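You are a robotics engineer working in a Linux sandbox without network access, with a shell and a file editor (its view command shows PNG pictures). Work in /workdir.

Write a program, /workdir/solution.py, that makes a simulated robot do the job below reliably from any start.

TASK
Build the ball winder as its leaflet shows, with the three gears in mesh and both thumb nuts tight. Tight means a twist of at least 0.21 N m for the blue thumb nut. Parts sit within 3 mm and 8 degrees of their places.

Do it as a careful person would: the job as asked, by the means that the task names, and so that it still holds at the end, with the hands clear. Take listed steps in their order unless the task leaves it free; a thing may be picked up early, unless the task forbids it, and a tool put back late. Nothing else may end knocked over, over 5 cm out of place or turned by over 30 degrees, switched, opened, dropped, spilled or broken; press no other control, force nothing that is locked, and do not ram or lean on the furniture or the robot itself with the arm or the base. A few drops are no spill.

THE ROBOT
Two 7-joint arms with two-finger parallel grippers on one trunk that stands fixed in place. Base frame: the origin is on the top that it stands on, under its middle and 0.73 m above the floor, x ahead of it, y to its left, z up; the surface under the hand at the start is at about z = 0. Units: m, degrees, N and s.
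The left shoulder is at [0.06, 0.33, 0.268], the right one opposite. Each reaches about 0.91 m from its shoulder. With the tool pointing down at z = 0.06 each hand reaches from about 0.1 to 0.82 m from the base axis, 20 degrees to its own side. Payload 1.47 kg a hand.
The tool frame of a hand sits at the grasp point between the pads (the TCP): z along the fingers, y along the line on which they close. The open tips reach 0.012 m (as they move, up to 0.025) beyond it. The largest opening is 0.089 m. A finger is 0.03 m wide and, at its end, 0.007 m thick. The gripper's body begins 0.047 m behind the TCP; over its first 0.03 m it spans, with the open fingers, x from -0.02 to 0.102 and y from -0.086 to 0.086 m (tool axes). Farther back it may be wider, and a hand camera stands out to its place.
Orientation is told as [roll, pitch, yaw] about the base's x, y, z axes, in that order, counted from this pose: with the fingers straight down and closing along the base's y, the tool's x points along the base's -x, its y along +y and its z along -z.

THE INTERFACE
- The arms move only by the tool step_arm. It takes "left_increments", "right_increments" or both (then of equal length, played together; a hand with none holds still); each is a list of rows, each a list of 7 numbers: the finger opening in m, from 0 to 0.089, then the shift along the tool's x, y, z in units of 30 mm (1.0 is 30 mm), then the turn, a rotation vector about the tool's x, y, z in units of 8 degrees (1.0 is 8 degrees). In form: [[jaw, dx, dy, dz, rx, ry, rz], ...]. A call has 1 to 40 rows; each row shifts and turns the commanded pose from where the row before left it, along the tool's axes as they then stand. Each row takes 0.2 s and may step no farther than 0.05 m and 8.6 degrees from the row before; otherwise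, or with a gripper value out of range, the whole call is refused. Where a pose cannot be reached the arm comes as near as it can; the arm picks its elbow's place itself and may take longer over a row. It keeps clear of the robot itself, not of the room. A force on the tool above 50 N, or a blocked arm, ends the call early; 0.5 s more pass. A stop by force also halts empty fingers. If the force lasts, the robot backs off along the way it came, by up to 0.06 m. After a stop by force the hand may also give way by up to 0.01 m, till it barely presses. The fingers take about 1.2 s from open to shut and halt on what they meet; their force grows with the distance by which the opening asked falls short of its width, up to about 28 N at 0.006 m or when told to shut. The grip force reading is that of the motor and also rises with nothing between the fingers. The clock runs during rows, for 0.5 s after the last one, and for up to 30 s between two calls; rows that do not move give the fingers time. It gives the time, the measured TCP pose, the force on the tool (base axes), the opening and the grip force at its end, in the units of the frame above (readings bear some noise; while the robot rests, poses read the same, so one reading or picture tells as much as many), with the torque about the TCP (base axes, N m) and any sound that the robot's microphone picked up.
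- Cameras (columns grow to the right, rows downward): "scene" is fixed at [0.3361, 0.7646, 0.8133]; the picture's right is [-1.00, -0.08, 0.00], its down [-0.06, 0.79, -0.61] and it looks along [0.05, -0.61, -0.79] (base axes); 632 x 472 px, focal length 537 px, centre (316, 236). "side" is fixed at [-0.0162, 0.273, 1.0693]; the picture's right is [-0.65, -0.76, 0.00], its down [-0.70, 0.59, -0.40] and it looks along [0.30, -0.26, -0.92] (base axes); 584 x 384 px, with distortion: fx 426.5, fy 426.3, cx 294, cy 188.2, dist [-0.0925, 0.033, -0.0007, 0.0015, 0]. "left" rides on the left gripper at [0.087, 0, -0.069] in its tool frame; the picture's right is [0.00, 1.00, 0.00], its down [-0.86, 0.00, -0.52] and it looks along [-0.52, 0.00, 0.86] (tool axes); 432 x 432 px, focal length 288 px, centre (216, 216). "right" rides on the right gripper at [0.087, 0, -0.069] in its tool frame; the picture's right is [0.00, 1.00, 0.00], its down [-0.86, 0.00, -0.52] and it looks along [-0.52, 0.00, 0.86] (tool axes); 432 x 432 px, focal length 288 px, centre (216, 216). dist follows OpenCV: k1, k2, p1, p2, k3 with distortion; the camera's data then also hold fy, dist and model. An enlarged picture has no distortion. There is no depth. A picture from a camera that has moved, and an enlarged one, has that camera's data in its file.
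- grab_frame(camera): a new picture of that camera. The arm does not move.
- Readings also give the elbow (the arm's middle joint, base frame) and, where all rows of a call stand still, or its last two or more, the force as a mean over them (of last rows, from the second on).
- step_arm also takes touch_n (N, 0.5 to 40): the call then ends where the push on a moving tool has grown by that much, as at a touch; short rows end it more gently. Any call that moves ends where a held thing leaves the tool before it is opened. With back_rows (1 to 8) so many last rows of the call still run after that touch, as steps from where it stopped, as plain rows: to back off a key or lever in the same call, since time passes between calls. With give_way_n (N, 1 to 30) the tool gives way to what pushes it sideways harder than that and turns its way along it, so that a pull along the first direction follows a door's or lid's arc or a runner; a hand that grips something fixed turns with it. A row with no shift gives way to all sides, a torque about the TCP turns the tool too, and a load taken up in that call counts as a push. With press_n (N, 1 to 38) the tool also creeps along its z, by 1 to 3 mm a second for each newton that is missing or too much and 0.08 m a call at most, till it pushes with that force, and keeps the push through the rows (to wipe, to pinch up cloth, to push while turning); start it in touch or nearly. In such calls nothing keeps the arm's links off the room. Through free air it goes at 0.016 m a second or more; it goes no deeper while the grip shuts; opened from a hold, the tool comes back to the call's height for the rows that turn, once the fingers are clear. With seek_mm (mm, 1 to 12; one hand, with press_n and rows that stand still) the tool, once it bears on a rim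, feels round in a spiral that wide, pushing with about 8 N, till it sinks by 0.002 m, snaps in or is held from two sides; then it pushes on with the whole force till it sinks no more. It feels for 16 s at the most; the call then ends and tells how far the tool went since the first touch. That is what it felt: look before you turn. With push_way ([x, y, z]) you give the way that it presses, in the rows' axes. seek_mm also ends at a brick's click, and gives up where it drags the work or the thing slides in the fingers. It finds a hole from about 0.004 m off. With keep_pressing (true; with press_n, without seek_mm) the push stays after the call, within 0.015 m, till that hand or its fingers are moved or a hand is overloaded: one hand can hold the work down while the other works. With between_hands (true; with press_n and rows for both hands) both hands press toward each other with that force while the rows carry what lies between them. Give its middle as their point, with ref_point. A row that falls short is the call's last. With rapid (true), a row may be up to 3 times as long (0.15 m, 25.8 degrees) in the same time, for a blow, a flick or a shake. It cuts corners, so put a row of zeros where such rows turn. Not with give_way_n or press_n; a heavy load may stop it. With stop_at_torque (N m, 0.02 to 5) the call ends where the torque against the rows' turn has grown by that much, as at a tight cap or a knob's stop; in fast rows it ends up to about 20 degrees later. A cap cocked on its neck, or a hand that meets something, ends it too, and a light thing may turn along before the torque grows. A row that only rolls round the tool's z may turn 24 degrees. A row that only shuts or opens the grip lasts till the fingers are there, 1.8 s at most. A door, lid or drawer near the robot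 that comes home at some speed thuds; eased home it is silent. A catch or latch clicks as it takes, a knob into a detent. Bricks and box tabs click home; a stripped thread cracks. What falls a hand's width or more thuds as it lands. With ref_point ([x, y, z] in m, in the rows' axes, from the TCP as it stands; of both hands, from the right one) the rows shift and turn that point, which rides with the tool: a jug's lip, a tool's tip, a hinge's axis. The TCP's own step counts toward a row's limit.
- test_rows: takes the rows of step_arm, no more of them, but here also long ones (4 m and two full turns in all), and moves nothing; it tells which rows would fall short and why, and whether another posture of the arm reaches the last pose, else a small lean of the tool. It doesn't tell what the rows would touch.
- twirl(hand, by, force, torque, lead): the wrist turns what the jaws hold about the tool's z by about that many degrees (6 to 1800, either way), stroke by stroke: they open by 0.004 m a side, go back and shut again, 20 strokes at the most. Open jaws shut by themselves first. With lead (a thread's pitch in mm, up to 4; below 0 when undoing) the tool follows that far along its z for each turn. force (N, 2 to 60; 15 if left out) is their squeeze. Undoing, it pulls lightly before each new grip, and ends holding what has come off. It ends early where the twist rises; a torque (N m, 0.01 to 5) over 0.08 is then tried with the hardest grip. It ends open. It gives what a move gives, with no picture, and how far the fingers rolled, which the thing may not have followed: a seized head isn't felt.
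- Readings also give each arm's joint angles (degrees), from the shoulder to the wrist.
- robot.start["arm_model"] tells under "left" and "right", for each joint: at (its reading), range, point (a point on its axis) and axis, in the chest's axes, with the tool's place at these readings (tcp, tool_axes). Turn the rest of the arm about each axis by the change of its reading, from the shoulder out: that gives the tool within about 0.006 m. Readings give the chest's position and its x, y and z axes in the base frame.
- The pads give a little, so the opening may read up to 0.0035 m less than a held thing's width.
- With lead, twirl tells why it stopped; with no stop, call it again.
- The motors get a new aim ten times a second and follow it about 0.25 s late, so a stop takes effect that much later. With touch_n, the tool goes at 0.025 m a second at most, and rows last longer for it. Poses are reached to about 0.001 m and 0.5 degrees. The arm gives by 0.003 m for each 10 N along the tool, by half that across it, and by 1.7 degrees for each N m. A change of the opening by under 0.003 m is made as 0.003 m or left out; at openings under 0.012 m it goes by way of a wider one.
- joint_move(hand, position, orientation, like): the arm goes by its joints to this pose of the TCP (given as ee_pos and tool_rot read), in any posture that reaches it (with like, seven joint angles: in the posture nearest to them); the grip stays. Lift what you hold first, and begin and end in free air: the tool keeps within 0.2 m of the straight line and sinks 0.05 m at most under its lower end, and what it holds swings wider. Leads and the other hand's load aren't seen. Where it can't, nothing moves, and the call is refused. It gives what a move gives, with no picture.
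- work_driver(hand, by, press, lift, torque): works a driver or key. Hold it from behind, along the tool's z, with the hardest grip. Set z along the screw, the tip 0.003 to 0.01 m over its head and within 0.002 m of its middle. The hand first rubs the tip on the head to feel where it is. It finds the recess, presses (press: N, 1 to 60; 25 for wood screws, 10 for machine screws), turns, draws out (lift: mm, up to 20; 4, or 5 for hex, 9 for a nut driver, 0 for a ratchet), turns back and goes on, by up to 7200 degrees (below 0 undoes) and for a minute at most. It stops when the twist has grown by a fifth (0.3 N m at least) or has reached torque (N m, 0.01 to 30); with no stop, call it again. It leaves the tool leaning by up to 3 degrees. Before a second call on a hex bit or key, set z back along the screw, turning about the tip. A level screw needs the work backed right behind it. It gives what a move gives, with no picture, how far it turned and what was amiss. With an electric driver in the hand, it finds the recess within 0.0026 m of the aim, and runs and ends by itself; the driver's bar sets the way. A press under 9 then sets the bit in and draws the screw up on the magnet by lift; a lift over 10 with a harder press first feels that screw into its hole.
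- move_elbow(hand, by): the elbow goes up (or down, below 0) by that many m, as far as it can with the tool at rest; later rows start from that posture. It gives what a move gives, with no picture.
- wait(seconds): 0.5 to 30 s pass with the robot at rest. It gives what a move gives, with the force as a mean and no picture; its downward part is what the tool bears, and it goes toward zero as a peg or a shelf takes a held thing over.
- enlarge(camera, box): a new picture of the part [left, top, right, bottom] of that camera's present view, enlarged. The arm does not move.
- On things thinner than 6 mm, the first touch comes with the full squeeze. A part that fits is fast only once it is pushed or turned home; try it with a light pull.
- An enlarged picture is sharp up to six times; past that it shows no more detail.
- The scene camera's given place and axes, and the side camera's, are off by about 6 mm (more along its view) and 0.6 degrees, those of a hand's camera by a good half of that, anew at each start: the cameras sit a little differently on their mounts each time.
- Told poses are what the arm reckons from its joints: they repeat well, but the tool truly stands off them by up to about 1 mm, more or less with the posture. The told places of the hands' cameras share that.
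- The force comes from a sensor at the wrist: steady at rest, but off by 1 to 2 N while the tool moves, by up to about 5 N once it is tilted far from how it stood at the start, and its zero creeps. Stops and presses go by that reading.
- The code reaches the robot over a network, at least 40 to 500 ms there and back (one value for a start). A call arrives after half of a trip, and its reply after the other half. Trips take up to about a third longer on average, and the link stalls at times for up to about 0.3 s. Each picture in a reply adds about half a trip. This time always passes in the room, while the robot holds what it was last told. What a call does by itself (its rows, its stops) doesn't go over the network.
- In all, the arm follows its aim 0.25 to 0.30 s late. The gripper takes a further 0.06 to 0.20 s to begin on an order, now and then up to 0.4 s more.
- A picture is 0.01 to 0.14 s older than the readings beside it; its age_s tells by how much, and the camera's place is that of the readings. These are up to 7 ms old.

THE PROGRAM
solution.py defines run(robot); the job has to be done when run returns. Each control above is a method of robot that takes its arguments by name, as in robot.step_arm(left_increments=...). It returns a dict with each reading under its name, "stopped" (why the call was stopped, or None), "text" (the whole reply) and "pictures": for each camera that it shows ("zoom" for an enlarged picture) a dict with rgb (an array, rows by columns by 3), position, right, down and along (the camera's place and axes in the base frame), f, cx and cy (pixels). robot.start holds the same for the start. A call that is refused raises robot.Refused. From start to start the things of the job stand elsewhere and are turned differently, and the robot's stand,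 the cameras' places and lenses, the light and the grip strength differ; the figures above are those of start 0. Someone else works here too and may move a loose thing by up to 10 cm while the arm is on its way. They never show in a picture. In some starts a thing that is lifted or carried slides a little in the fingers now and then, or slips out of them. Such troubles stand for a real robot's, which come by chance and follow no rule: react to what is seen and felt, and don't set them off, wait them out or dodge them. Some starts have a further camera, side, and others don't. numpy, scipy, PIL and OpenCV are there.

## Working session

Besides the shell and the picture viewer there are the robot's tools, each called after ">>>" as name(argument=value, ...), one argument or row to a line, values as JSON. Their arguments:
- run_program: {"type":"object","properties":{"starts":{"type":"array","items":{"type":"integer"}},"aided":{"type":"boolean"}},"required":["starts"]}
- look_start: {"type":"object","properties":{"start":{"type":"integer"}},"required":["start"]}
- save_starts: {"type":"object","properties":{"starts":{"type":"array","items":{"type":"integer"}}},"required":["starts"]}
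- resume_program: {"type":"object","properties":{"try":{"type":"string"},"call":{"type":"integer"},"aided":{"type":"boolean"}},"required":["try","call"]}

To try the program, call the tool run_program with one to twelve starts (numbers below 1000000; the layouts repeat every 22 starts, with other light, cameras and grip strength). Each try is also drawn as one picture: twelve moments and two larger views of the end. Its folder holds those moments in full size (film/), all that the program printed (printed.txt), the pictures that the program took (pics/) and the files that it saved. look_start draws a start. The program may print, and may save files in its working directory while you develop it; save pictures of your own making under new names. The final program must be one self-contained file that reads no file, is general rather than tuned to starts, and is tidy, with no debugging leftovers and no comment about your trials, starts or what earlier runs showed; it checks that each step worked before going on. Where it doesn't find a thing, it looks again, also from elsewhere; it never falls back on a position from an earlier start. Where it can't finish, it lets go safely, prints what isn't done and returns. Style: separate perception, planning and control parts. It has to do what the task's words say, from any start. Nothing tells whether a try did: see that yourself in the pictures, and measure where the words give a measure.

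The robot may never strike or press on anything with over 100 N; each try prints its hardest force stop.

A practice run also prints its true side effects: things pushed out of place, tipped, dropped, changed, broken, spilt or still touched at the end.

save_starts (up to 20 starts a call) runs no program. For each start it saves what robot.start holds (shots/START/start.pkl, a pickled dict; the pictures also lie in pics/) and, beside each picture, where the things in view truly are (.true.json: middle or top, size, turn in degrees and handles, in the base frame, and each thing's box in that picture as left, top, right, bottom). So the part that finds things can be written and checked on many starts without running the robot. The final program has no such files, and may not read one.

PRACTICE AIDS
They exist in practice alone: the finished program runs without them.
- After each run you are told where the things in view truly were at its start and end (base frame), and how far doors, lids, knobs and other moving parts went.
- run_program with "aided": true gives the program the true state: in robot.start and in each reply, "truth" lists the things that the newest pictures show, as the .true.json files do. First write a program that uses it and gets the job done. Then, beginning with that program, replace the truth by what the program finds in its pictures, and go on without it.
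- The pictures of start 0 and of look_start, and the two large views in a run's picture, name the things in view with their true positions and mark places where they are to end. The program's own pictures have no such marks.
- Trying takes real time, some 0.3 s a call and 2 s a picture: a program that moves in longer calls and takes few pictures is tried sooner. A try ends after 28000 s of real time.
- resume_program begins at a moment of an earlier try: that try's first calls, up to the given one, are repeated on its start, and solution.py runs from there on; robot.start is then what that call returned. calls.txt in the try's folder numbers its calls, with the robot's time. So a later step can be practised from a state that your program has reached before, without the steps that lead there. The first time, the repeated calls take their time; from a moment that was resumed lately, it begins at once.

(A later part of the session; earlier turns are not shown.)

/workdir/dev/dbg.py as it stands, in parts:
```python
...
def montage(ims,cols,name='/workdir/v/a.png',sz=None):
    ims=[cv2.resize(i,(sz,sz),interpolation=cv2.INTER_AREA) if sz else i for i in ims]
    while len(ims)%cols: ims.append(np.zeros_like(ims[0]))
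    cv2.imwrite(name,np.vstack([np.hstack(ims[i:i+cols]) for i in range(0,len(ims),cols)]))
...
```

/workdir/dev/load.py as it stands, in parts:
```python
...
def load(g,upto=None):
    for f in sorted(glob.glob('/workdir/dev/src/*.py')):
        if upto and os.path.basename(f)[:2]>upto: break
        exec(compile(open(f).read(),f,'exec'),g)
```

```bash
cd /workdir; cat dev/src/50_arm.py dev/src/52_clear.py
```

```text
# =============================================================================
# PLANNING
# =============================================================================

TOOL_DOWN = np.diag([-1.0, 1.0, -1.0])


def tool_down(yaw=0.0, pitch=0.0):
    return turn(EZ, yaw) @ turn(EY, pitch) @ TOOL_DOWN


def turns_about(axis, radians):
    """A stack of rotation matrices about the y (1) or z (2) axis."""
    i, j = (axis + 1) % 3, (axis + 2) % 3
    out = np.zeros(np.shape(radians) + (3, 3))
    out[..., axis, axis] = 1
    out[..., i, i] = out[..., j, j] = np.cos(radians)
    out[..., j, i] = np.sin(radians)
    out[..., i, j] = -out[..., j, i]
    return out


class Arm:
    """Kinematics of one arm.  Stretched upright, its joints turn about z and y by turns."""

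    def __init__(self, model, chest):
        self.limits = np.array(model["range"], float)
        undo, points, axes = np.eye(4), [], []
        for point, axis, angle in zip(np.array(model["point"]), model["axis"], model["at"]):
            points.append(apply(undo, point) + chest)
            axes.append(undo[:3, :3] @ axis)
            undo = undo @ turned(np.eye(4), turn(axis, -angle), point)
        self.signs = np.sign(np.sum(axes, axis=1))
        self.shoulder, elbow, wrist = points[1], points[3], points[5]
        self.upper, self.fore = elbow - self.shoulder, wrist - elbow
        self.hand = apply(undo, model["tcp"]) + chest - wrist
        self.upright_tool = turn(EZ, 180)

    def links(self, joints):
        """Rotations of the seven links, and the elbow, wrist and TCP, for many postures."""
        angles = np.radians(np.atleast_2d(joints) * self.signs)
        frames = [turns_about(2, angles[:, 0])]
        for i in range(1, 7):
            frames.append(frames[-1] @ turns_about(1 if i % 2 else 2, angles[:, i]))
        elbow = self.shoulder + frames[2] @ self.upper
        wrist = elbow + frames[3] @ self.fore
        return frames, elbow, wrist, wrist + frames[5] @ self.hand

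    def tools(self, joints):
        frames, _, _, tcp = self.links(joints)
        poses = np.tile(np.eye(4), (len(tcp), 1, 1))
        poses[:, :3, :3], poses[:, :3, 3] = frames[6] @ self.upright_tool, tcp
        return poses

    def postures(self, tool, step=3.0):
        """Joint angles that put the tool at a pose, sampled along the last joint's range."""
        last = np.radians(np.arange(-171, 171.1, step))
        sixth = tool[:3, :3] @ self.upright_tool @ turns_about(2, -last)
        span = tool[:3, 3] - sixth @ self.hand - self.shoulder
        upper, fore = self.upper[[2, 0]] @ [1, 1j], self.fore[[2, 0]] @ [1, 1j]
        length = np.linalg.norm(span, axis=1)
        cosine = (length ** 2 - abs(upper) ** 2 - abs(fore) ** 2) / (2 * abs(upper) * abs(fore))
        bend = np.arccos(np.clip(cosine, -1, 1)) + np.angle(upper / fore)
        chord = upper * np.exp(-1j * bend) + fore
        local = np.einsum("nji,nj->ni", sixth, span)
        sine = local[:, 1] / np.where(abs(chord.imag) < 1e-9, 1e-9, chord.imag)
        usable = (abs(cosine) < 1) & (abs(sine) < 1)
        last, sixth, bend, chord, local, sine = (
            np.concatenate([v[usable]] * 2) for v in (last, sixth, bend, chord, local, sine))
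        roll = -np.arcsin(sine)
        roll[len(roll) // 2:] = np.pi - roll[len(roll) // 2:]
        nod = np.arctan2(chord.imag * np.cos(roll), chord.real) - np.arctan2(local[:, 0], local[:, 2])
        third = sixth @ turns_about(1, -nod) @ turns_about(2, -roll) @ turns_about(1, -bend)
        lift = np.arccos(np.clip(third[:, 2, 2], -1, 1))
        first = np.arctan2(third[:, 1, 2], third[:, 0, 2])
        twist = np.arctan2(third[:, 2, 1], -third[:, 2, 0])
        rest = [bend, roll, nod, last]
        joints = np.degrees(np.vstack([np.column_stack([first, lift, twist] + rest),
                                       np.column_stack([first + np.pi, -lift, twist + np.pi] + rest)]))
        centres = self.limits.mean(1)
        joints = wrap(joints * self.signs - centres) + centres
        return joints[self.slack(joints) > 2]

    def slack(self, joints):
        """Degrees left to the nearest joint limit."""
        return np.minimum(joints - self.limits[:, 0], self.limits[:, 1] - joints).min(-1)

    def balls(self, joints):
        """Centres of the balls in LINK_BALLS, for many postures."""
        frames, elbow, wrist, tcp = self.links(joints)
        origins = [self.shoulder] * 3 + [elbow, wrist, wrist, tcp]
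        frames[6] = frames[6] @ self.upright_tool
        mirror = np.array([1, self.signs[0], 1])
        return np.stack([origins[link] + frames[link] @ (centre * mirror)
                         for link, centre in zip(BALL_LINKS, BALL_CENTRES)], 1)


# Balls that enclose the right arm's links (the left is its mirror image):
# link, centre in the link's axes and radius, in mm.
LINK_BALLS = np.array([
    (0, 0, 0, 0, 54), (1, 0, 70, 0, 54), (1, 0, 70, 55, 54), (1, 0, 70, 115, 56),
    (1, 0, 5, 120, 52), (2, 0, 0, 180, 50), (2, 25, 0, 240, 52), (2, 52, 0, 293, 52),
    (3, 0, -70, 0, 52), (3, -40, -68, 40, 52), (3, -77, -65, 85, 52), (3, -77, 0, 90, 48),
    (3, -77, 0, 145, 46), (4, 0, 0, -150, 44), (4, 0, -45, -100, 40), (4, 0, -65, -50, 38),
    (4, 0, -58, 0, 44), (5, 0, 0, 0, 48), (5, -76, 0, -20, 48), (5, -76, 0, 40, 45),
    (6, 0, 0, -175, 46), (6, 0, 18, -122, 44), (6, 0, -18, -122, 44), (6, 0, 28, -72, 38),
    (6, 0, -28, -72, 38), (6, 92, 0, -81, 23), (6, -42, 0, -100, 26), (6, 0, 30, -8, 32),
    (6, 0, -30, -8, 32)], float)
BALL_LINKS = LINK_BALLS[:, 0].astype(int)
BALL_CENTRES, BALL_RADII = LINK_BALLS[:, 1:4] * MM, LINK_BALLS[:, 4] * MM
BALL_PAIRS = np.array([(i, j) for i, j in itertools.combinations(range(len(LINK_BALLS)), 2)
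                       if BALL_LINKS[j] - BALL_LINKS[i] >= 3
                       or (BALL_LINKS[i], BALL_LINKS[j]) == (4, 6) and LINK_BALLS[j, 3] > -150]).T


def tip_reach(opening):
    """How far the fingertips reach beyond the TCP; they swing forward as they close."""
    sideways = 0.0355 - (0.0887 - opening) / 2
    return 0.012 + np.sqrt(0.055 ** 2 - sideways ** 2) - 0.042


def finger_solids(opening):
    """Pad, pad holder and linkage of both fingers, in the tool frame."""
    y, z = opening / 2 / MM, tip_reach(opening) / MM
    linkage = [(y + 3, z - 42), (y + 16, z - 42), (y + 52, z - 66), (y + 44, z - 84), (y + 8, -52)]
    finger = [box((-16, 16), (y, y + 6.5), (z - 40, z)),
              box((-10, 10), (y + 6.5, y + 13.5), (z - 48, z - 8)),
              np.array([(x, *corner) for corner in linkage for x in (-14, 14)]) * MM]
    return finger + [solid * [1, -1, 1] for solid in finger]


HAND_BODY = [
    np.vstack([box((-25, 25), (-52, 52), (-48, -47)), box((-38, 38), (-50, 50), (-153, -152))]),
    lathe((-200, 42), (-153, 42), count=12),
    box((-12, 12), (-53, 53), (-178, -153)),
    box((-57, -30), (-18, 18), (-121, -79)),
    np.array([(x, y, z) for y in (-14, 14)
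              for x, z in ((74, -75), (96, -62), (110, -85), (88, -99))]) * MM,
    np.array([(x, y, z) for y in (-6, 6)
              for x, z in ((34, -128), (34, -114), (80, -84), (86, -97))]) * MM]


def surface_points(solids, spacing):
    """Points that cover the faces of convex solids about this densely, corners included."""
    points = []
    for solid in solids:
        for a, b, c in solid[ConvexHull(solid).simplices]:
            n = int(max(distance(a, b), distance(a, c), distance(b, c)) / (0.6 * spacing)) + 1
            i, j = np.nonzero(np.add.outer(np.arange(n + 1), np.arange(n + 1)) <= n)
            points.append(a + np.outer(i / n, b - a) + np.outer(j / n, c - a))
    corners = [solid for solid in solids if len(solid) <= 16]
    return np.vstack([thinned(np.vstack(points), spacing)] + corners)


def thinned(points, spacing):
    return points[np.unique(np.round(points / spacing).astype(int), axis=0, return_index=True)[1]]


class Cloud:
    """Points on something that moves with the tool: fine for close work, coarse for travel."""
    COARSE = 16 * MM

    def __init__(self, fine):
        self.fine, self.coarse = fine, thinned(fine, self.COARSE)


@functools.cache
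def body_points():
    return surface_points(HAND_BODY, 6 * MM)


@functools.cache
def hand_cloud(opening_mm):
    return Cloud(np.vstack([surface_points(finger_solids(opening_mm * MM), 3 * MM), body_points()]))


@functools.cache
def finger_shape(opening_mm):
    return Shape(finger_solids(opening_mm * MM), spacing=20 * MM)


class Obstacles:
    """Boxes, cylinders and balls, for signed distances."""

    def __init__(self, blocks):
        self.blocks = list(blocks)
        to_local = np.array([inverse(b.pose) for b in self.blocks], np.float32)
        self.axes, self.offsets = to_local[:, :3, :3], to_local[:, :3, 3]
        self.halves = np.array([b.half for b in self.blocks], np.float32)
        self.round = np.array([b.round for b in self.blocks])
        self.padding = np.array([b.padding for b in self.blocks], np.float32)

    def distances(self, points, which=slice(None)):
        """Distance from each point (rows) to each block (columns)."""
        axes, is_round = self.axes[which], self.round[which]
        local = points.astype(np.float32) @ axes.reshape(-1, 3).T + self.offsets[which].ravel()
        x, y, z = (np.abs(local[:, i::3]) for i in range(3))
        half = self.halves[which]
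        x = np.where(is_round, np.sqrt(x * x + y * y), x) - half[:, 0]
        y = np.where(is_round, -1, y - half[:, 1])
        z = z - half[:, 2]
        outside = np.sqrt(np.maximum(x, 0) ** 2 + np.maximum(y, 0) ** 2 + np.maximum(z, 0) ** 2)
        return outside + np.minimum(np.maximum(np.maximum(x, y), z), 0) - self.padding[which]

    def clearance(self, cloud, poses, enough=20 * MM):
        """The least gap between the blocks and a cloud at any of the poses, up to enough."""
        poses = np.reshape(poses, (-1, 4, 4))
        centre = cloud.coarse.mean(0)
        size = np.linalg.norm(cloud.coarse - centre, axis=1).max()
        slack = enough + 1.5 * Cloud.COARSE
        near = self.distances(poses[:, :3, :3] @ centre + poses[:, :3, 3]) < size + slack
        least = enough
        for pose, candidates in zip(poses, near):
            which = np.flatnonzero(candidates)
            if len(which):
                which = which[self.distances(apply(pose, cloud.coarse), which).min(0) < slack]
            if len(which):
                least = min(least, self.distances(apply(pose, cloud.fine), which).min())
            if least < 0:
                break
        return float(least)
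```

```bash
cd /workdir; cat dev/src/54_route.py dev/src/70_hand.py dev/x_collect.py dev/build.py dev/load.py
```

```text
class Space:
    """Where one arm may go, with the other arm standing as it does."""
    TRAVEL_GAP = 14 * MM
    LINK_GAP = 12 * MM

    def __init__(self, arm, blocks, other_arm, other_joints):
        self.arm = arm
        others = [Block(make_pose(centre), (0, 0, 0), False, radius) for centre, radius
                  in zip(other_arm.balls(other_joints)[0], BALL_RADII + 8 * MM)]
        columns = [drum(r, 0, top, *a.shoulder[:2] / MM)
                   for a in (arm, other_arm) for r, top in ((66, 14), (52, 270))]
        self.obstacles = Obstacles(list(blocks) + others + columns[2:] + columns[:2])
        self.blocks = list(blocks)

    def link_gaps(self, joints):
        """The least gap of the arm's links to anything, for many postures."""
        balls = self.arm.balls(joints)
        links = BALL_LINKS < 6
        gaps = self.obstacles.distances(balls[:, links].reshape(-1, 3))
        gaps = gaps.reshape(len(balls), links.sum(), -1) - BALL_RADII[links, None]
        gaps[:, BALL_LINKS[links] < 2, -2:] = 1
        i, j = BALL_PAIRS
        own = np.linalg.norm(balls[:, i] - balls[:, j], axis=2) - BALL_RADII[i] - BALL_RADII[j]
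        return np.minimum(gaps.min((1, 2)), own.min(1) + 8 * MM)

    def postures(self, tool, near=None, pull=1.0):
        """Clear postures for a tool pose with their costs, the most comfortable first."""
        joints = self.arm.postures(tool, step=2.0)
        if len(joints) == 0:
            return joints, np.zeros(0)
        gaps = self.link_gaps(joints)
        joints, gaps = joints[gaps > self.LINK_GAP], gaps[gaps > self.LINK_GAP]
        elbows = self.arm.links(joints)[1]
        cost = (np.maximum(0, 1 - self.arm.slack(joints) / 22) ** 2 * 3
                + np.maximum(0, 1 - gaps / (50 * MM)) ** 2 * 3
                + np.maximum(0, 1 - np.abs(joints[:, 5]) / 25) ** 2
                + np.maximum(0, 1 - joints[:, 3] / 50) ** 2 * 3
                + np.maximum(0, 0.5 - elbows[:, 2]) * 2
                + (joints[:, 2] / 150) ** 2 + (joints[:, 4] / 150) ** 2)
        if near is not None:
            cost = cost + pull * np.linalg.norm(joints - near, axis=1) / 150
        order = np.argsort(cost)
        return joints[order], cost[order]

    def follow(self, joints, tools):
        """Postures that carry on smoothly from these joints through the poses, or None."""
        path = [joints]
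        for tool in tools:
            options = self.arm.postures(tool, step=1.0)
            if len(options) == 0:
                return None
            change = np.linalg.norm(options - path[-1], axis=1)
            if change.min() > 60:
                return None
            path.append(options[change.argmin()])
        path = np.array(path)
        if self.link_gaps(path).min() < self.LINK_GAP or self.arm.slack(path).min() < 4:
            return None
        return path

    def passable(self, start, end, cloud, gap, link_gap):
        count = int(np.abs(end - start).max() / 2.5) + 2
        joints = start + np.linspace(0, 1, count)[:, None] * (end - start)
        return (self.link_gaps(joints).min() >= link_gap
                and self.obstacles.clearance(cloud, self.arm.tools(joints), gap) >= gap)

    def route(self, start, end, cloud, tries=400):
        """Postures to pass through, joint by joint in straight lines, or None."""
        ends = np.array([start, end])
        gap = min(self.TRAVEL_GAP, 0.8 * self.obstacles.clearance(cloud, self.arm.tools(ends)))
        link_gap = min(self.LINK_GAP, self.link_gaps(ends).min() - 2 * MM)
        if gap < 0:
            return None

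        def passable(a, b):
            return self.passable(a, b, cloud, gap, link_gap)

        if passable(start, end):
            return [end]
        for rise in (0.04, 0.08, 0.13, 0.2):
            raised = [self.follow(q, [shifted(self.arm.tools(q)[0], rise * k * EZ) for k in (0.5, 1)])
                      for q in ends]
            if raised[0] is not None and raised[1] is not None:
                path = [start, raised[0][-1], raised[1][-1], end]
                if all(passable(a, b) for a, b in zip(path, path[1:])):
                    return self._shortened(path, passable)
        path = self._grow_trees(start, end, passable, tries)
        return path and self._shortened(path, passable)

    def _grow_trees(self, start, end, passable, tries):
        random = np.random.default_rng(0)
        trees = [[(start, None)], [(end, None)]]

        def extend(tree, goal, reach):
            node = min(tree, key=lambda n: distance(n[0], goal))
            step = goal - node[0]
            joints = node[0] + step * min(1, reach / max(np.linalg.norm(step), 1e-9))
            if passable(node[0], joints):
                tree.append((joints, node))
                return tree[-1]
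            return None

        def branch(node):
            return [] if node is None else [node[0]] + branch(node[1])

        for attempt in range(tries):
            blend = start + random.random() * (end - start)
            goal = blend + random.normal(0, 20 + attempt / 8, 7)
            goal = np.clip(goal, self.arm.limits[:, 0] + 5, self.arm.limits[:, 1] - 5)
            side = attempt % 2
            grown = extend(trees[side], goal, 45)
            met = grown and extend(trees[1 - side], grown[0], 1e6)
            if met:
                path = branch(grown)[::-1] + branch(met)[1:]
                return path[::-1] if side else path
        return None

    @staticmethod
    def _shortened(path, passable):
        short, i = [], 0
        while i < len(path) - 1:
            i = next((j for j in range(len(path) - 1, i + 1, -1) if passable(path[i], path[j])), i + 1)
            short.append(path[i])
        return short


# =============================================================================
# CONTROL
# =============================================================================

OPEN = 0.089


class Trouble(Exception):
    """A step did not go as planned."""


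class Rig:
    """The robot with its latest readings."""

    def __init__(self, robot):
        self.robot, self.readings = robot, dict(robot.start)
        self.hands = {name: Hand(self, name) for name in HANDS}

    def call(self, control, **arguments):
        try:
            reply = getattr(self.robot, control)(**arguments)
        except self.robot.Refused as refusal:
            raise Trouble(f"{control} refused: {refusal}") from refusal
        if "left_ee_pos" in reply:
            self.readings = reply
        return reply


class Hand:
    """One arm with its gripper and camera."""

    def __init__(self, rig, name):
        self.rig, self.name = rig, name
        start = rig.robot.start
        self.arm = Arm(start["arm_model"][name], np.array(start["chest position"]))
        self.jaw = OPEN
        self.mount_error = np.eye(4)

    def reading(self, key):
        return np.array(self.rig.readings[f"{self.name}_{key}"], float)

    @property
    def other(self):
        return next(hand for hand in self.rig.hands.values() if hand is not self)

    @property
    def tool(self):
        matrix = Rotation.from_euler("xyz", self.reading("tool_rot"), degrees=True).as_matrix()
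        return make_pose(self.reading("ee_pos"), matrix @ TOOL_DOWN)

    @property
    def joints(self):
        return self.reading("joint angles")

    @property
    def opening(self):
        return float(self.reading("opening"))

    def rows_to(self, goal, speed=0.12, turn_speed=35.0):
        """Rows for a straight move from the present pose, at these speeds per second."""
        start = self.tool
        shift, spin = goal[:3, 3] - start[:3, 3], rotvec(start[:3, :3].T @ goal[:3, :3])
        seconds = max(np.linalg.norm(shift) / speed, np.degrees(np.linalg.norm(spin)) / turn_speed)
        count = int(np.clip(np.ceil(seconds / 0.2), 1, 36))
        rows = []
        for i in range(count):
            axes = start[:3, :3] @ rotation(spin * i / count)
            rows.append([self.jaw, *(axes.T @ shift / count / 0.03), *(np.degrees(spin) / count / 8)])
        return [[float(v) for v in row] for row in rows]

    def still_rows(self, count):
        return [[float(self.jaw)] + [0.0] * 6 for _ in range(count)]

    def step(self, rows, **options):
        return self.rig.call("step_arm", **{f"{self.name}_increments": rows}, **options)

    def hop(self, joints, tool=None):
        """Go to a posture by the joints."""
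        tool = self.arm.tools(joints)[0] if tool is None else tool
        angles = Rotation.from_matrix(tool[:3, :3] @ TOOL_DOWN).as_euler("xyz", degrees=True)
        return self.rig.call("joint_move", hand=self.name, position=tool[:3, 3].tolist(),
                             orientation=angles.tolist(), like=np.asarray(joints).tolist())

    def picture(self):
        reply = self.rig.call("grab_frame", camera=self.name)
        return View(reply["pictures"][self.name], self.mount_error)

    def close_up(self, points, margin=1.25):
        """An enlarged picture that takes in these points."""
        local = apply(inverse(self.tool @ CAMERA_IN_TOOL @ self.mount_error), points)
        pixels = 216 + 288 * local[:, :2] / np.maximum(local[:, 2:], 0.01)
        low, high = np.clip(pixels.min(0), 0, 432), np.clip(pixels.max(0), 0, 432)
        side = int(np.clip((high - low).max() * margin + 8, 72, 432))
        if side > 380:
            return self.picture()
        left, top = (int(v) for v in np.clip((low + high - side) / 2, 0, 432 - side))
        reply = self.rig.call("enlarge", camera=self.name, box=[left, top, left + side, top + side])
        return View(reply["pictures"]["zoom"], self.mount_error)
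import pickle,time
def view_pose(X,d,yaw,pitch):
    R=tool_down(yaw,pitch); C=R@CAMERA_IN_TOOL[:3,:3]
    return make_pose(np.array(X)-C[:,2]*d-R@CAMERA_IN_TOOL[:3,3],R)
def run(robot):
    rig=Rig(robot); log=[]
    tr=[t for t in robot.start['truth'] if t['name'].startswith('wire')][0]['centre']
    bx,by=tr[0]+0.015,tr[1]+0.39
    B=make_pose([bx,by,0])
    lf=Block(make_pose([bx+0.225+0.075+0.087,by,0.009+0.13-0.05],turn(EY,30)),(0.1,0.185,0.16))
    blocks=[slab((-1000,2000),(-2000,2000),(-100,10)),slab((-1000,2000),(-1500,-620),(0,2000)).at(make_pose([0,by,0])),slab((420,1000),(-2000,2000),(0,2000)).at(B),lf,
      slab((-250,70),(-45,45),(0,900))]
    for t in robot.start['truth']:
        blocks.append(drum(max(t['size'][:2])/2/MM+8,0,t['foot_top_z'][1]/MM+3,t['centre'][0]/MM,t['centre'][1]/MM))
    blocks.append(slab((-75,75),(-150,150),(0,85)).at(B))
    def go(h,T):
        sp=Space(h.arm,blocks,h.other.arm,h.other.joints)
        cloud=hand_cloud(int(h.jaw/MM))
        if sp.obstacles.clearance(cloud,T)<0.008: print('blocked');return False
        Q,c=sp.postures(T,h.joints)
        for q in Q[:1]:
            t=time.time();path=sp.route(h.joints,q,cloud)
            if path is None: continue
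            if len(path)>1: print('route',len(path),round(time.time()-t,2))
            try:
                for w in path:
                    q0=h.joints;n=int(np.abs(w-q0).max()/60)+1
                    for k in range(1,n+1):
                        r=h.hop(q0+(w-q0)*k/n)
                        if r['stopped']: print(r['stopped'])
            except Trouble as e:
                print(e);return False
            if np.abs(h.joints-q).max()>2: print('posture off',np.round(h.joints-q),np.round(q))
            rig.call('wait',seconds=0.6)
            return True
        print('no way',len(Q));return False
    def keep(name,h,v):
        pic=dict(rgb=v.rgb,f=v.f,cx=v.centre[0]+.5,cy=v.centre[1]+.5,position=v.told[:3,3],right=v.told[:3,0],down=v.told[:3,1],along=v.told[:3,2])
        log.append((name,h.name,pic,h.tool,h.joints,h.opening))
    def cube(X,s): return np.array(X)+box((-1,1),(-1,1),(-1,1))/MM*s
    L,Rr=rig.hands['left'],rig.hands['right']
    for h,sg in ((Rr,-1),(L,1)):
        go(h,make_pose([0.33,sg*0.36,0.36],tool_down(0,20)))
    for h,sg in ((Rr,-1),(L,1)):
        for y in (0.38,0.12):
            if go(h,view_pose([0.33,by+sg*y,0],0.42,0,31)): keep('survey',h,h.picture())
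        for (d,yaw,pitch) in MAIN:
            if go(h,view_pose([bx,by-0.02,0.04],d,-sg*yaw,pitch)):
                keep('base',h,h.picture())
                keep('holes',h,h.close_up(np.array([[bx-0.05,by-0.015,0.03],[bx-0.05,by-0.14,0.03],[bx+0.01,by-0.02,0.08],[bx+0.01,by-0.08,0.06]])))
        go(h,view_pose([bx,by,0.04],0.25,0,0))
        for jaw in (0.089,0.03):
            h.jaw=jaw;h.step(h.still_rows(10))
            for s in (1,-1):
                keep('finger',h,h.close_up(apply(h.tool,finger_solids(h.opening)[0]*[1,s,1]),1.0))
        h.jaw=OPEN;h.step(h.still_rows(6))
        if PARTS:
          for t in robot.start['truth']:
            if (t['centre'][1]-by)*sg>0 or (t['name'].startswith('blue') and sg>0):
              n=0
              for (d,yaw,pitch) in ((0.2,0,10),(0.2,-50*sg,-30),(0.2,50*sg,-30),(0.22,0,-40),(0.26,-90*sg,-30),(0.28,0,0),(0.28,-40*sg,0)):
                if n<4 and go(h,view_pose(t['centre'],d+max(0,max(t['size'])-0.06),yaw,pitch)):
                    n+=1
                    keep(t['name'],h,h.close_up(np.array(t['centre'])+box((-1,1),(-1,1),(-1,1))/MM*np.array(t['size'])/2*[.8,.8,1],1.0))
        go(h,make_pose([0.33,sg*0.36,0.36],tool_down(0,20)))
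    pickle.dump((log,robot.start['truth']),open('data.pkl','wb'))
MAIN=((0.26,0,31),(0.24,0,0),(0.24,-45,0),(0.24,45,0),(0.24,100,0),(0.24,20,-25))
PARTS=True
import glob,sys,os
upto=os.environ.get('UPTO','99')
s=''.join(open(f).read() for f in sorted(glob.glob('/workdir/dev/src/*.py')) if os.path.basename(f)[:2]<=upto)
for extra in sys.argv[1:]: s+='\n\n'+open(extra).read()
compile(s,'solution.py','exec')
open('/workdir/solution.py','w').write(s)
import glob,pickle,sys,os,json,time
def load(g,upto=None):
    for f in sorted(glob.glob('/workdir/dev/src/*.py')):
        if upto and os.path.basename(f)[:2]>upto: break
        exec(compile(open(f).read(),f,'exec'),g)
```

```bash
cd /workdir; cat dev/dbg.py dev/ba.py dev/t2.py dev/m.py dev/tab.py
```

```text
def draw(view,items,up=2,occ=(),label=None):
    im=cv2.resize(view.rgb[...,::-1],None,fx=up,fy=up,interpolation=cv2.INTER_CUBIC).copy()
    for shape,pose in items:
        e=expected_edges(view,shape,pose,occ)
        for p,o in zip(e.pixels,e.outline):
            cv2.circle(im,tuple((((p+0.5)*up-0.5)*16).round().astype(int).tolist()),14,(255,0,255) if o else (255,80,0),-1,cv2.LINE_AA,4)
    if label: cv2.putText(im,label,(3,14),0,0.45,(0,255,255),1)
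    return im
def montage(ims,cols,name='/workdir/v/a.png',sz=None):
    ims=[cv2.resize(i,(sz,sz),interpolation=cv2.INTER_AREA) if sz else i for i in ims]
    while len(ims)%cols: ims.append(np.zeros_like(ims[0]))
    cv2.imwrite(name,np.vstack([np.hstack(ims[i:i+cols]) for i in range(0,len(ims),cols)]))
def fmt(pose):
    z=pose[:3,2]
    return '(%.2f %.2f %.2f) tilt %.2f@%.0f yaw %.2f'%(*(pose[:3,3]*1000),angle_between(z,EZ),heading(z),heading(pose[:3,0]))
def ortho(view,z,xr=(-0.25,0.85),yr=(-0.95,0.8),res=0.002,grid=0.1):
    X,Y=np.meshgrid(np.arange(xr[1],xr[0],-res),np.arange(yr[1],yr[0],-res),indexing='ij')
    px=view.project(np.stack([X,Y,np.full_like(X,z)],-1))
    im=sample(view.rgb,px)[...,::-1].copy(); im[~view.inside(px)]=0
    if grid:
        for x in np.arange(np.ceil(xr[0]/grid)*grid,xr[1],grid):
            v=int(round((xr[1]-x)/res)); cv2.line(im,(0,v),(9999,v),(255,100,0),1); cv2.putText(im,'%.2f'%x,(2,v-2),0,0.35,(0,255,255),1)
        for y in np.arange(np.ceil(yr[0]/grid)*grid,yr[1],grid):
            u=int(round((yr[1]-y)/res)); cv2.line(im,(u,0),(u,9999),(255,100,0),1); cv2.putText(im,'%.2f'%y,(u+2,10),0,0.35,(0,255,255),1)
    return im
def start(n): return pickle.load(open(f'/workdir/shots/{n}/start.pkl','rb'))
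from scipy.spatial import cKDTree
class BA:
    """dev bundle adjustment: shapes (fn, params), objects (shape name, pose), observations"""
    def __init__(s):
        s.shapes={};s.objs={};s.obs=[];s.mount={};s.wob={};s.fixed=set();s.level=set();s.wob_sigma=(0.5e-3,np.radians(0.06));s.fixmount=False
    def shape(s,name,fn,**p): s.shapes[name]=[fn,p,fn(**p)]
    def add(s,obj,view,hand,group,occ=()):
        s.mount.setdefault(hand,np.eye(4)); s.wob.setdefault(group,np.zeros(6)); s.obs.append((obj,view,hand,group,occ))
    def setviews(s):
        for obj,v,h,g,occ in s.obs:
            v.pose=twisted(v.told@s.mount[h],s.wob[g],v.tool[:3,3])
    def step(s,reach_mm,free_shape=True,verbose=False,minreach=2):
        idx={};n=0
        def alloc(k,m):
            nonlocal n; idx[k]=slice(n,n+m);n+=m
        for h in s.mount: alloc(('m',h),6)
        for g in s.wob: alloc(('w',g),6)
        for o in s.objs: alloc(('o',o),6)
        D={}
        if free_shape:
            for name,(fn,p,sh) in s.shapes.items():
                for k in p:
                    if (name,k) in s.fixed: continue
                    q=dict(p);q[k]+=0.004;sh2=fn(**q)
                    d,j=cKDTree(sh2.points).query(sh.points)
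                    dd=(sh2.points[j]-sh.points)/0.004; dd[d>0.02e-3]=0
                    D[name,k]=dd;alloc(('s',name,k),1)
        H=np.zeros((n,n));b=np.zeros(n);s.setviews();s.stats=[]
        for obj,v,h,g,occ in s.obs:
            name,pose=s.objs[obj];sh=s.shapes[name][2]
            c=apply(pose,sh.middle)
            e=expected_edges(v,sh,pose,occ)
            if len(e.index)<5: continue
            reach=max(minreach,reach_mm*MM*v.scale(c))
            off,conf=find_edges(v,e,reach);w=edge_weights(e,off,conf,reach)/0.5**2/4
            G=edge_gradients(v,e);J=np.zeros((len(off),n))
            J[:,idx['o',obj]]=np.hstack([G,np.cross(e.points-c,G)])
            J[:,idx['w',g]]=-np.hstack([G,np.cross(e.points-v.tool[:3,3],G)])
            Rc=v.pose[:3,:3]
            J[:,idx['m',h]]=-np.hstack([G@Rc,np.cross(e.points-v.eye,G)@Rc])
            for (nm,k),dd in D.items():
                if nm==name: J[:,idx['s',nm,k].start]=((dd[e.index]@pose[:3,:3].T)*G).sum(1)
            H+=J.T@(J*w[:,None]);b+=J.T@(w*off)
            s.stats.append((obj,h,g,np.sqrt((w*off**2).sum()/w.sum()),(conf*(abs(off)<1)).mean()))
        for k,sl in idx.items():
            I=np.arange(sl.start,sl.stop)
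            if k[0]=='w':
                p=1/np.repeat(s.wob_sigma,3)**2;H[I,I]+=p;b[I]-=p*s.wob[k[1]]
            elif k[0]=='s': H[I,I]+=1/0.5**2
            elif k[0]=='m': H[I,I]+=1/np.repeat([5e-3,0.01],3)**2*(1e9 if s.fixmount else 1)
            else:
                H[I,I]+=1/np.repeat([5e-3,0.05],3)**2
                if k[1] in s.level: H[I[3:5],I[3:5]]+=1e12
        x=np.linalg.solve(H,b);s.cov=np.linalg.inv(H);s.idx=idx
        for k,sl in idx.items():
            d=x[sl]
            if k[0]=='w': s.wob[k[1]]=s.wob[k[1]]+d
            elif k[0]=='m': s.mount[k[1]]=s.mount[k[1]]@make_pose(d[:3],rotation(d[3:]))
            elif k[0]=='o':
                name,pose=s.objs[k[1]];s.objs[k[1]]=(name,twisted(pose,d,apply(pose,s.shapes[name][2].middle)))
            else: s.shapes[k[1]][1][k[2]]+=float(np.clip(d[0],-1,1))
        if free_shape:
            for name,e in s.shapes.items(): e[2]=e[0](**e[1])
        s.setviews()
    def report(s):
        for name,(fn,p,sh) in s.shapes.items(): print(name,', '.join(f'{k}={v:.2f}' for k,v in p.items()))
        for o,(name,pose) in s.objs.items(): print(o,fmt(pose))
        for h,m in s.mount.items(): print(h,m[:3,3]*1000,np.degrees(rotvec(m[:3,:3])),'+-',np.sqrt(np.diag(s.cov)[s.idx['m',h]])*np.repeat([1000,57.3],3))
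def moved(c,x,y,z=0): return c+np.array([x,y,z])*MM
def base_fn(hx,hy,t,ax,y1,y2,y3,h1,h3,r,c,px,p1,p2,pr,gx,gy,ghx,ghy):
    sol=[box((-hx,hx),(-hy,hy),(-t,0))]
    for y,h in ((y1,h1),(y2,h1),(y3,h3)):
        sol.append(moved(lathe((0,r),(h-c,r),(h,r-c)),ax,y))
    return Shape(sol,[moved(circle(pr,0),px,p1),moved(circle(pr,0),px,p2),moved(rectangle(ghx,ghy,0),gx,gy)],spacing=3*MM)
def fingers_occ(tool,opening): return [(finger_shape(int(round(opening/MM))),tool)]
from load import *; load(globals()); exec(open('dbg.py').read()); exec(open('ba.py').read())
np.set_printoptions(precision=2,suppress=True,linewidth=150)
log,truth=pickle.load(open('../runs/007_start0/data.pkl','rb'))
B=BA()
B.shape('base',base_fn,hx=68,hy=140,t=20,ax=12,y1=71.5,y2=-12.5,y3=-64.5,h1=48,h3=30,r=4,c=1,px=-50,p1=-38,p2=-78,pr=4.3,gx=-44,gy=-121,ghx=4.3,ghy=6.3)
B.objs['base']=('base',make_pose([0.348,0.041,0.029]))
g=0
for name,h,pic,tool,q,op in log:
    if name=='base': g+=1
    if name in('base','holes'): B.add('base',View(pic),h,g,fingers_occ(tool,op))
for r in (8,8,6,6,4,3): B.step(r,False)
for r in (3,3,2,2,1,1,.5,.5,.3,.3): B.step(r)
B.report()
for g,w in B.wob.items(): print(g,w[:3]*1000,np.degrees(w[3:]))
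print([('%.2f %.2f'%s[3:]) for s in B.stats])
pickle.dump((B.mount,B.objs['base'][1]),open('mount0.pkl','wb'))
montage([draw(o[1],[(B.shapes['base'][2],B.objs['base'][1])],1.45,o[4]) for o in B.obs[12:24:2][1:4]+B.obs[13:24:2][3:]],3)
#!/usr/bin/env python3
"""montage: m.py out cols scale files..."""
import sys,cv2,numpy as np,os
out,cols,sz=sys.argv[1],int(sys.argv[2]),int(sys.argv[3])
fs=sys.argv[4:]
rot=os.environ.get('ROT')
ims=[]
for f in fs:
    im=cv2.imread(f)
    if rot: im=im[::-1,::-1]
    h,w=im.shape[:2]; s=sz/max(h,w)
    im=cv2.resize(im,(int(w*s),int(h*s)),interpolation=cv2.INTER_AREA if s<1 else cv2.INTER_CUBIC)
    c=np.zeros((sz,sz,3),np.uint8); c[:im.shape[0],:im.shape[1]]=im
    cv2.putText(c,os.path.basename(f)[:-4],(3,14),0,0.45,(0,255,255),1)
    ims.append(c)
while len(ims)%cols: ims.append(np.zeros_like(ims[0]))
cv2.imwrite(out,np.vstack([np.hstack(ims[i:i+cols]) for i in range(0,len(ims),cols)]))
import json,glob,sys,collections
import numpy as np
T=collections.defaultdict(list)
for n in range(40):
    th=json.load(open(f'/workdir/shots/{n}/pics/000_scene.true.json'))['things']
    for t in th: T[t['name']].append((n,t))
for k,v in T.items():
    print('==',k,len(v), set(tuple(t['size']) for n,t in v), set(kk for n,t in v for kk in t))
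    s=''
    for n,t in v:
        if n<22: s+=f"{n}:({t['centre'][0]*1000:.0f},{t['centre'][1]*1000:.0f},{t['centre'][2]*1000:.0f}" + (f" T{t['tilt']}" if t['tilt'] else '')+f" y{t['yaw']:.0f}) "
    print(s)
```

View /workdir/start0/pics/000_scene.png

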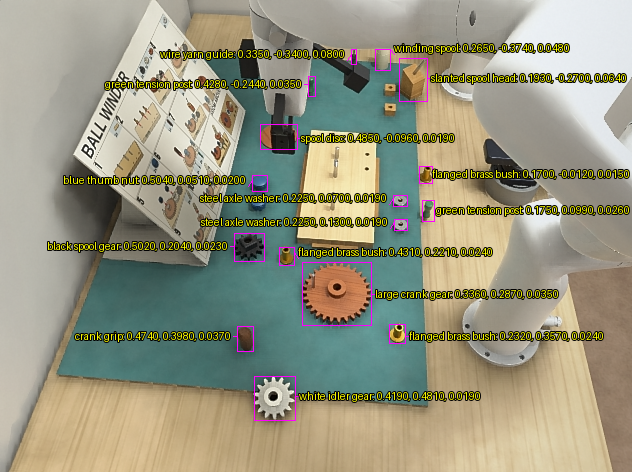

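```bash
cd /workdir; ls runs runs/007_start0 runs/005_start0 v; cd dev; cat > t3.py <<'E'
from load import *; load(globals()); exec(open('dbg.py').read())
log,truth=pickle.load(open('../runs/007_start0/data.pkl','rb'))
import collections
print(collections.Counter((l[0],l[1]) for l in log))
for t in truth: print({k:v for k,v in t.items() if k not in('box',)})
g=pickle.load(open('../runs/005_start0/geo0.pkl','rb'))
print(collections.Counter((l[0],l[1]) for l in g))
E
python3 t3.py
```

```text
runs:
003_start0
004_start0
005_start0
006_start0
007_start0

runs/005_start0:
calls.txt
film
film.png
geo0.pkl
pics
printed.txt
solution.py

runs/007_start0:
calls.txt
data.pkl
film
film.png
pics
printed.txt
solution.py

v:
a.png
b.png
leaf.png
scene_0.png
scene_12.png
scene_18.png
scene_6.png
Counter({('steel axle washer', 'left'): 8, ('base', 'right'): 6, ('holes', 'right'): 6, ('base', 'left'): 6, ('holes', 'left'): 6, ('flanged brass bush', 'left'): 6, ('finger', 'right'): 4, ('spool disc', 'right'): 4, ('wire yarn guide', 'right'): 4, ('green tension post', 'right'): 4, ('finger', 'left'): 4, ('large crank gear', 'left'): 4, ('white idler gear', 'left'): 4, ('black spool gear', 'left'): 4, ('crank grip', 'left'): 4, ('green tension post', 'left'): 4, ('blue thumb nut', 'left'): 4, ('survey', 'right'): 2, ('winding spool', 'right'): 2, ('survey', 'left'): 2, ('flanged brass bush', 'right'): 1})
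{'name': 'flanged brass bush', 'centre': [0.232, 0.357, 0.024], 'size': [0.026, 0.025, 0.03], 'yaw': -105.0, 'tilt': 0, 'foot_top_z': [0.009, 0.039]}
{'name': 'flanged brass bush', 'centre': [0.431, 0.221, 0.024], 'size': [0.026, 0.025, 0.03], 'yaw': -127.0, 'tilt': 0, 'foot_top_z': [0.009, 0.039]}
{'name': 'flanged brass bush', 'centre': [0.17, -0.012, 0.015], 'size': [0.026, 0.025, 0.03], 'yaw': -179.0, 'tilt': 0, 'foot_top_z': [0.0, 0.03]}
{'name': 'large crank gear', 'centre': [0.336, 0.287, 0.035], 'size': [0.119, 0.119, 0.052], 'yaw': 174.0, 'tilt': 0, 'foot_top_z': [0.009, 0.061]}
{'name': 'white idler gear', 'centre': [0.419, 0.481, 0.019], 'size': [0.062, 0.063, 0.025], 'yaw': -95.0, 'tilt': 14, 'foot_top_z': [-0.001, 0.039]}
{'name': 'black spool gear', 'centre': [0.502, 0.204, 0.023], 'size': [0.055, 0.055, 0.028], 'yaw': 38.0, 'tilt': 0, 'foot_top_z': [0.009, 0.037]}
{'name': 'steel axle washer', 'centre': [0.225, 0.13, 0.019], 'size': [0.026, 0.025, 0.003], 'yaw': -90.0, 'tilt': 0, 'foot_top_z': [0.017, 0.02]}
{'name': 'steel axle washer', 'centre': [0.225, 0.07, 0.019], 'size': [0.026, 0.025, 0.003], 'yaw': -90.0, 'tilt': 0, 'foot_top_z': [0.017, 0.02]}
{'name': 'crank grip', 'centre': [0.474, 0.398, 0.037], 'size': [0.022, 0.022, 0.055], 'yaw': -114.0, 'tilt': 0, 'foot_top_z': [0.009, 0.064]}
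{'name': 'slanted spool head', 'centre': [0.193, -0.27, 0.064], 'size': [0.046, 0.038, 0.109], 'yaw': 132.0, 'tilt': 0, 'foot_top_z': [0.009, 0.118]}
{'name': 'spool disc', 'centre': [0.485, -0.096, 0.019], 'size': [0.08, 0.08, 0.02], 'yaw': 123.0, 'tilt': 0, 'foot_top_z': [0.009, 0.029]}
{'name': 'winding spool', 'centre': [0.265, -0.374, 0.048], 'size': [0.032, 0.032, 0.077], 'yaw': 123.0, 'tilt': 0, 'foot_top_z': [0.009, 0.086]}
{'name': 'wire yarn guide', 'centre': [0.335, -0.34, 0.08], 'size': [0.019, 0.012, 0.138], 'yaw': -90.0, 'tilt': 0, 'foot_top_z': [0.011, 0.149]}
{'name': 'green tension post', 'centre': [0.175, 0.099, 0.026], 'size': [0.016, 0.016, 0.051], 'yaw': 56.0, 'tilt': 0, 'foot_top_z': [0.0, 0.051]}
{'name': 'green tension post', 'centre': [0.428, -0.244, 0.035], 'size': [0.016, 0.016, 0.051], 'yaw': 66.0, 'tilt': 0, 'foot_top_z': [0.009, 0.06]}
{'name': 'blue thumb nut', 'centre': [0.504, 0.051, 0.02], 'size': [0.03, 0.029, 0.021], 'yaw': 95.0, 'tilt': 0, 'foot_top_z': [0.009, 0.03]}
Counter({('bush', 'left'): 2, ('black', 'left'): 2, ('grip', 'left'): 2, ('white', 'left'): 2, ('crank', 'left'): 2, ('washer', 'left'): 2, ('post', 'left'): 2, ('nut', 'left'): 2, ('axle1', 'left'): 2, ('axle2', 'left'): 2, ('disc', 'right'): 2, ('holes', 'right'): 2, ('guide', 'right'): 2, ('spool', 'right'): 2, ('head', 'right'): 2})
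```

```bash
cd /workdir/dev; cat > t3.py <<'E'
from load import *; load(globals()); exec(open('dbg.py').read())
log,truth=pickle.load(open('../runs/007_start0/data.pkl','rb'))
def ims(names): return [l[2]['rgb'][...,::-1] for l in log if l[0] in names]
a=ims(['flanged brass bush'])[:4]+ims(['large crank gear'])+ims(['white idler gear'])+ims(['black spool gear'])
montage(a,4,'/workdir/v/a.png',sz=400)
a=ims(['steel axle washer'])[:4]+ims(['blue thumb nut'])+ims(['crank grip'])+ims(['green tension post'])[:4]
montage(a,4,'/workdir/v/b.png',sz=400)
E
python3 t3.py
```

```text
(no output)
```

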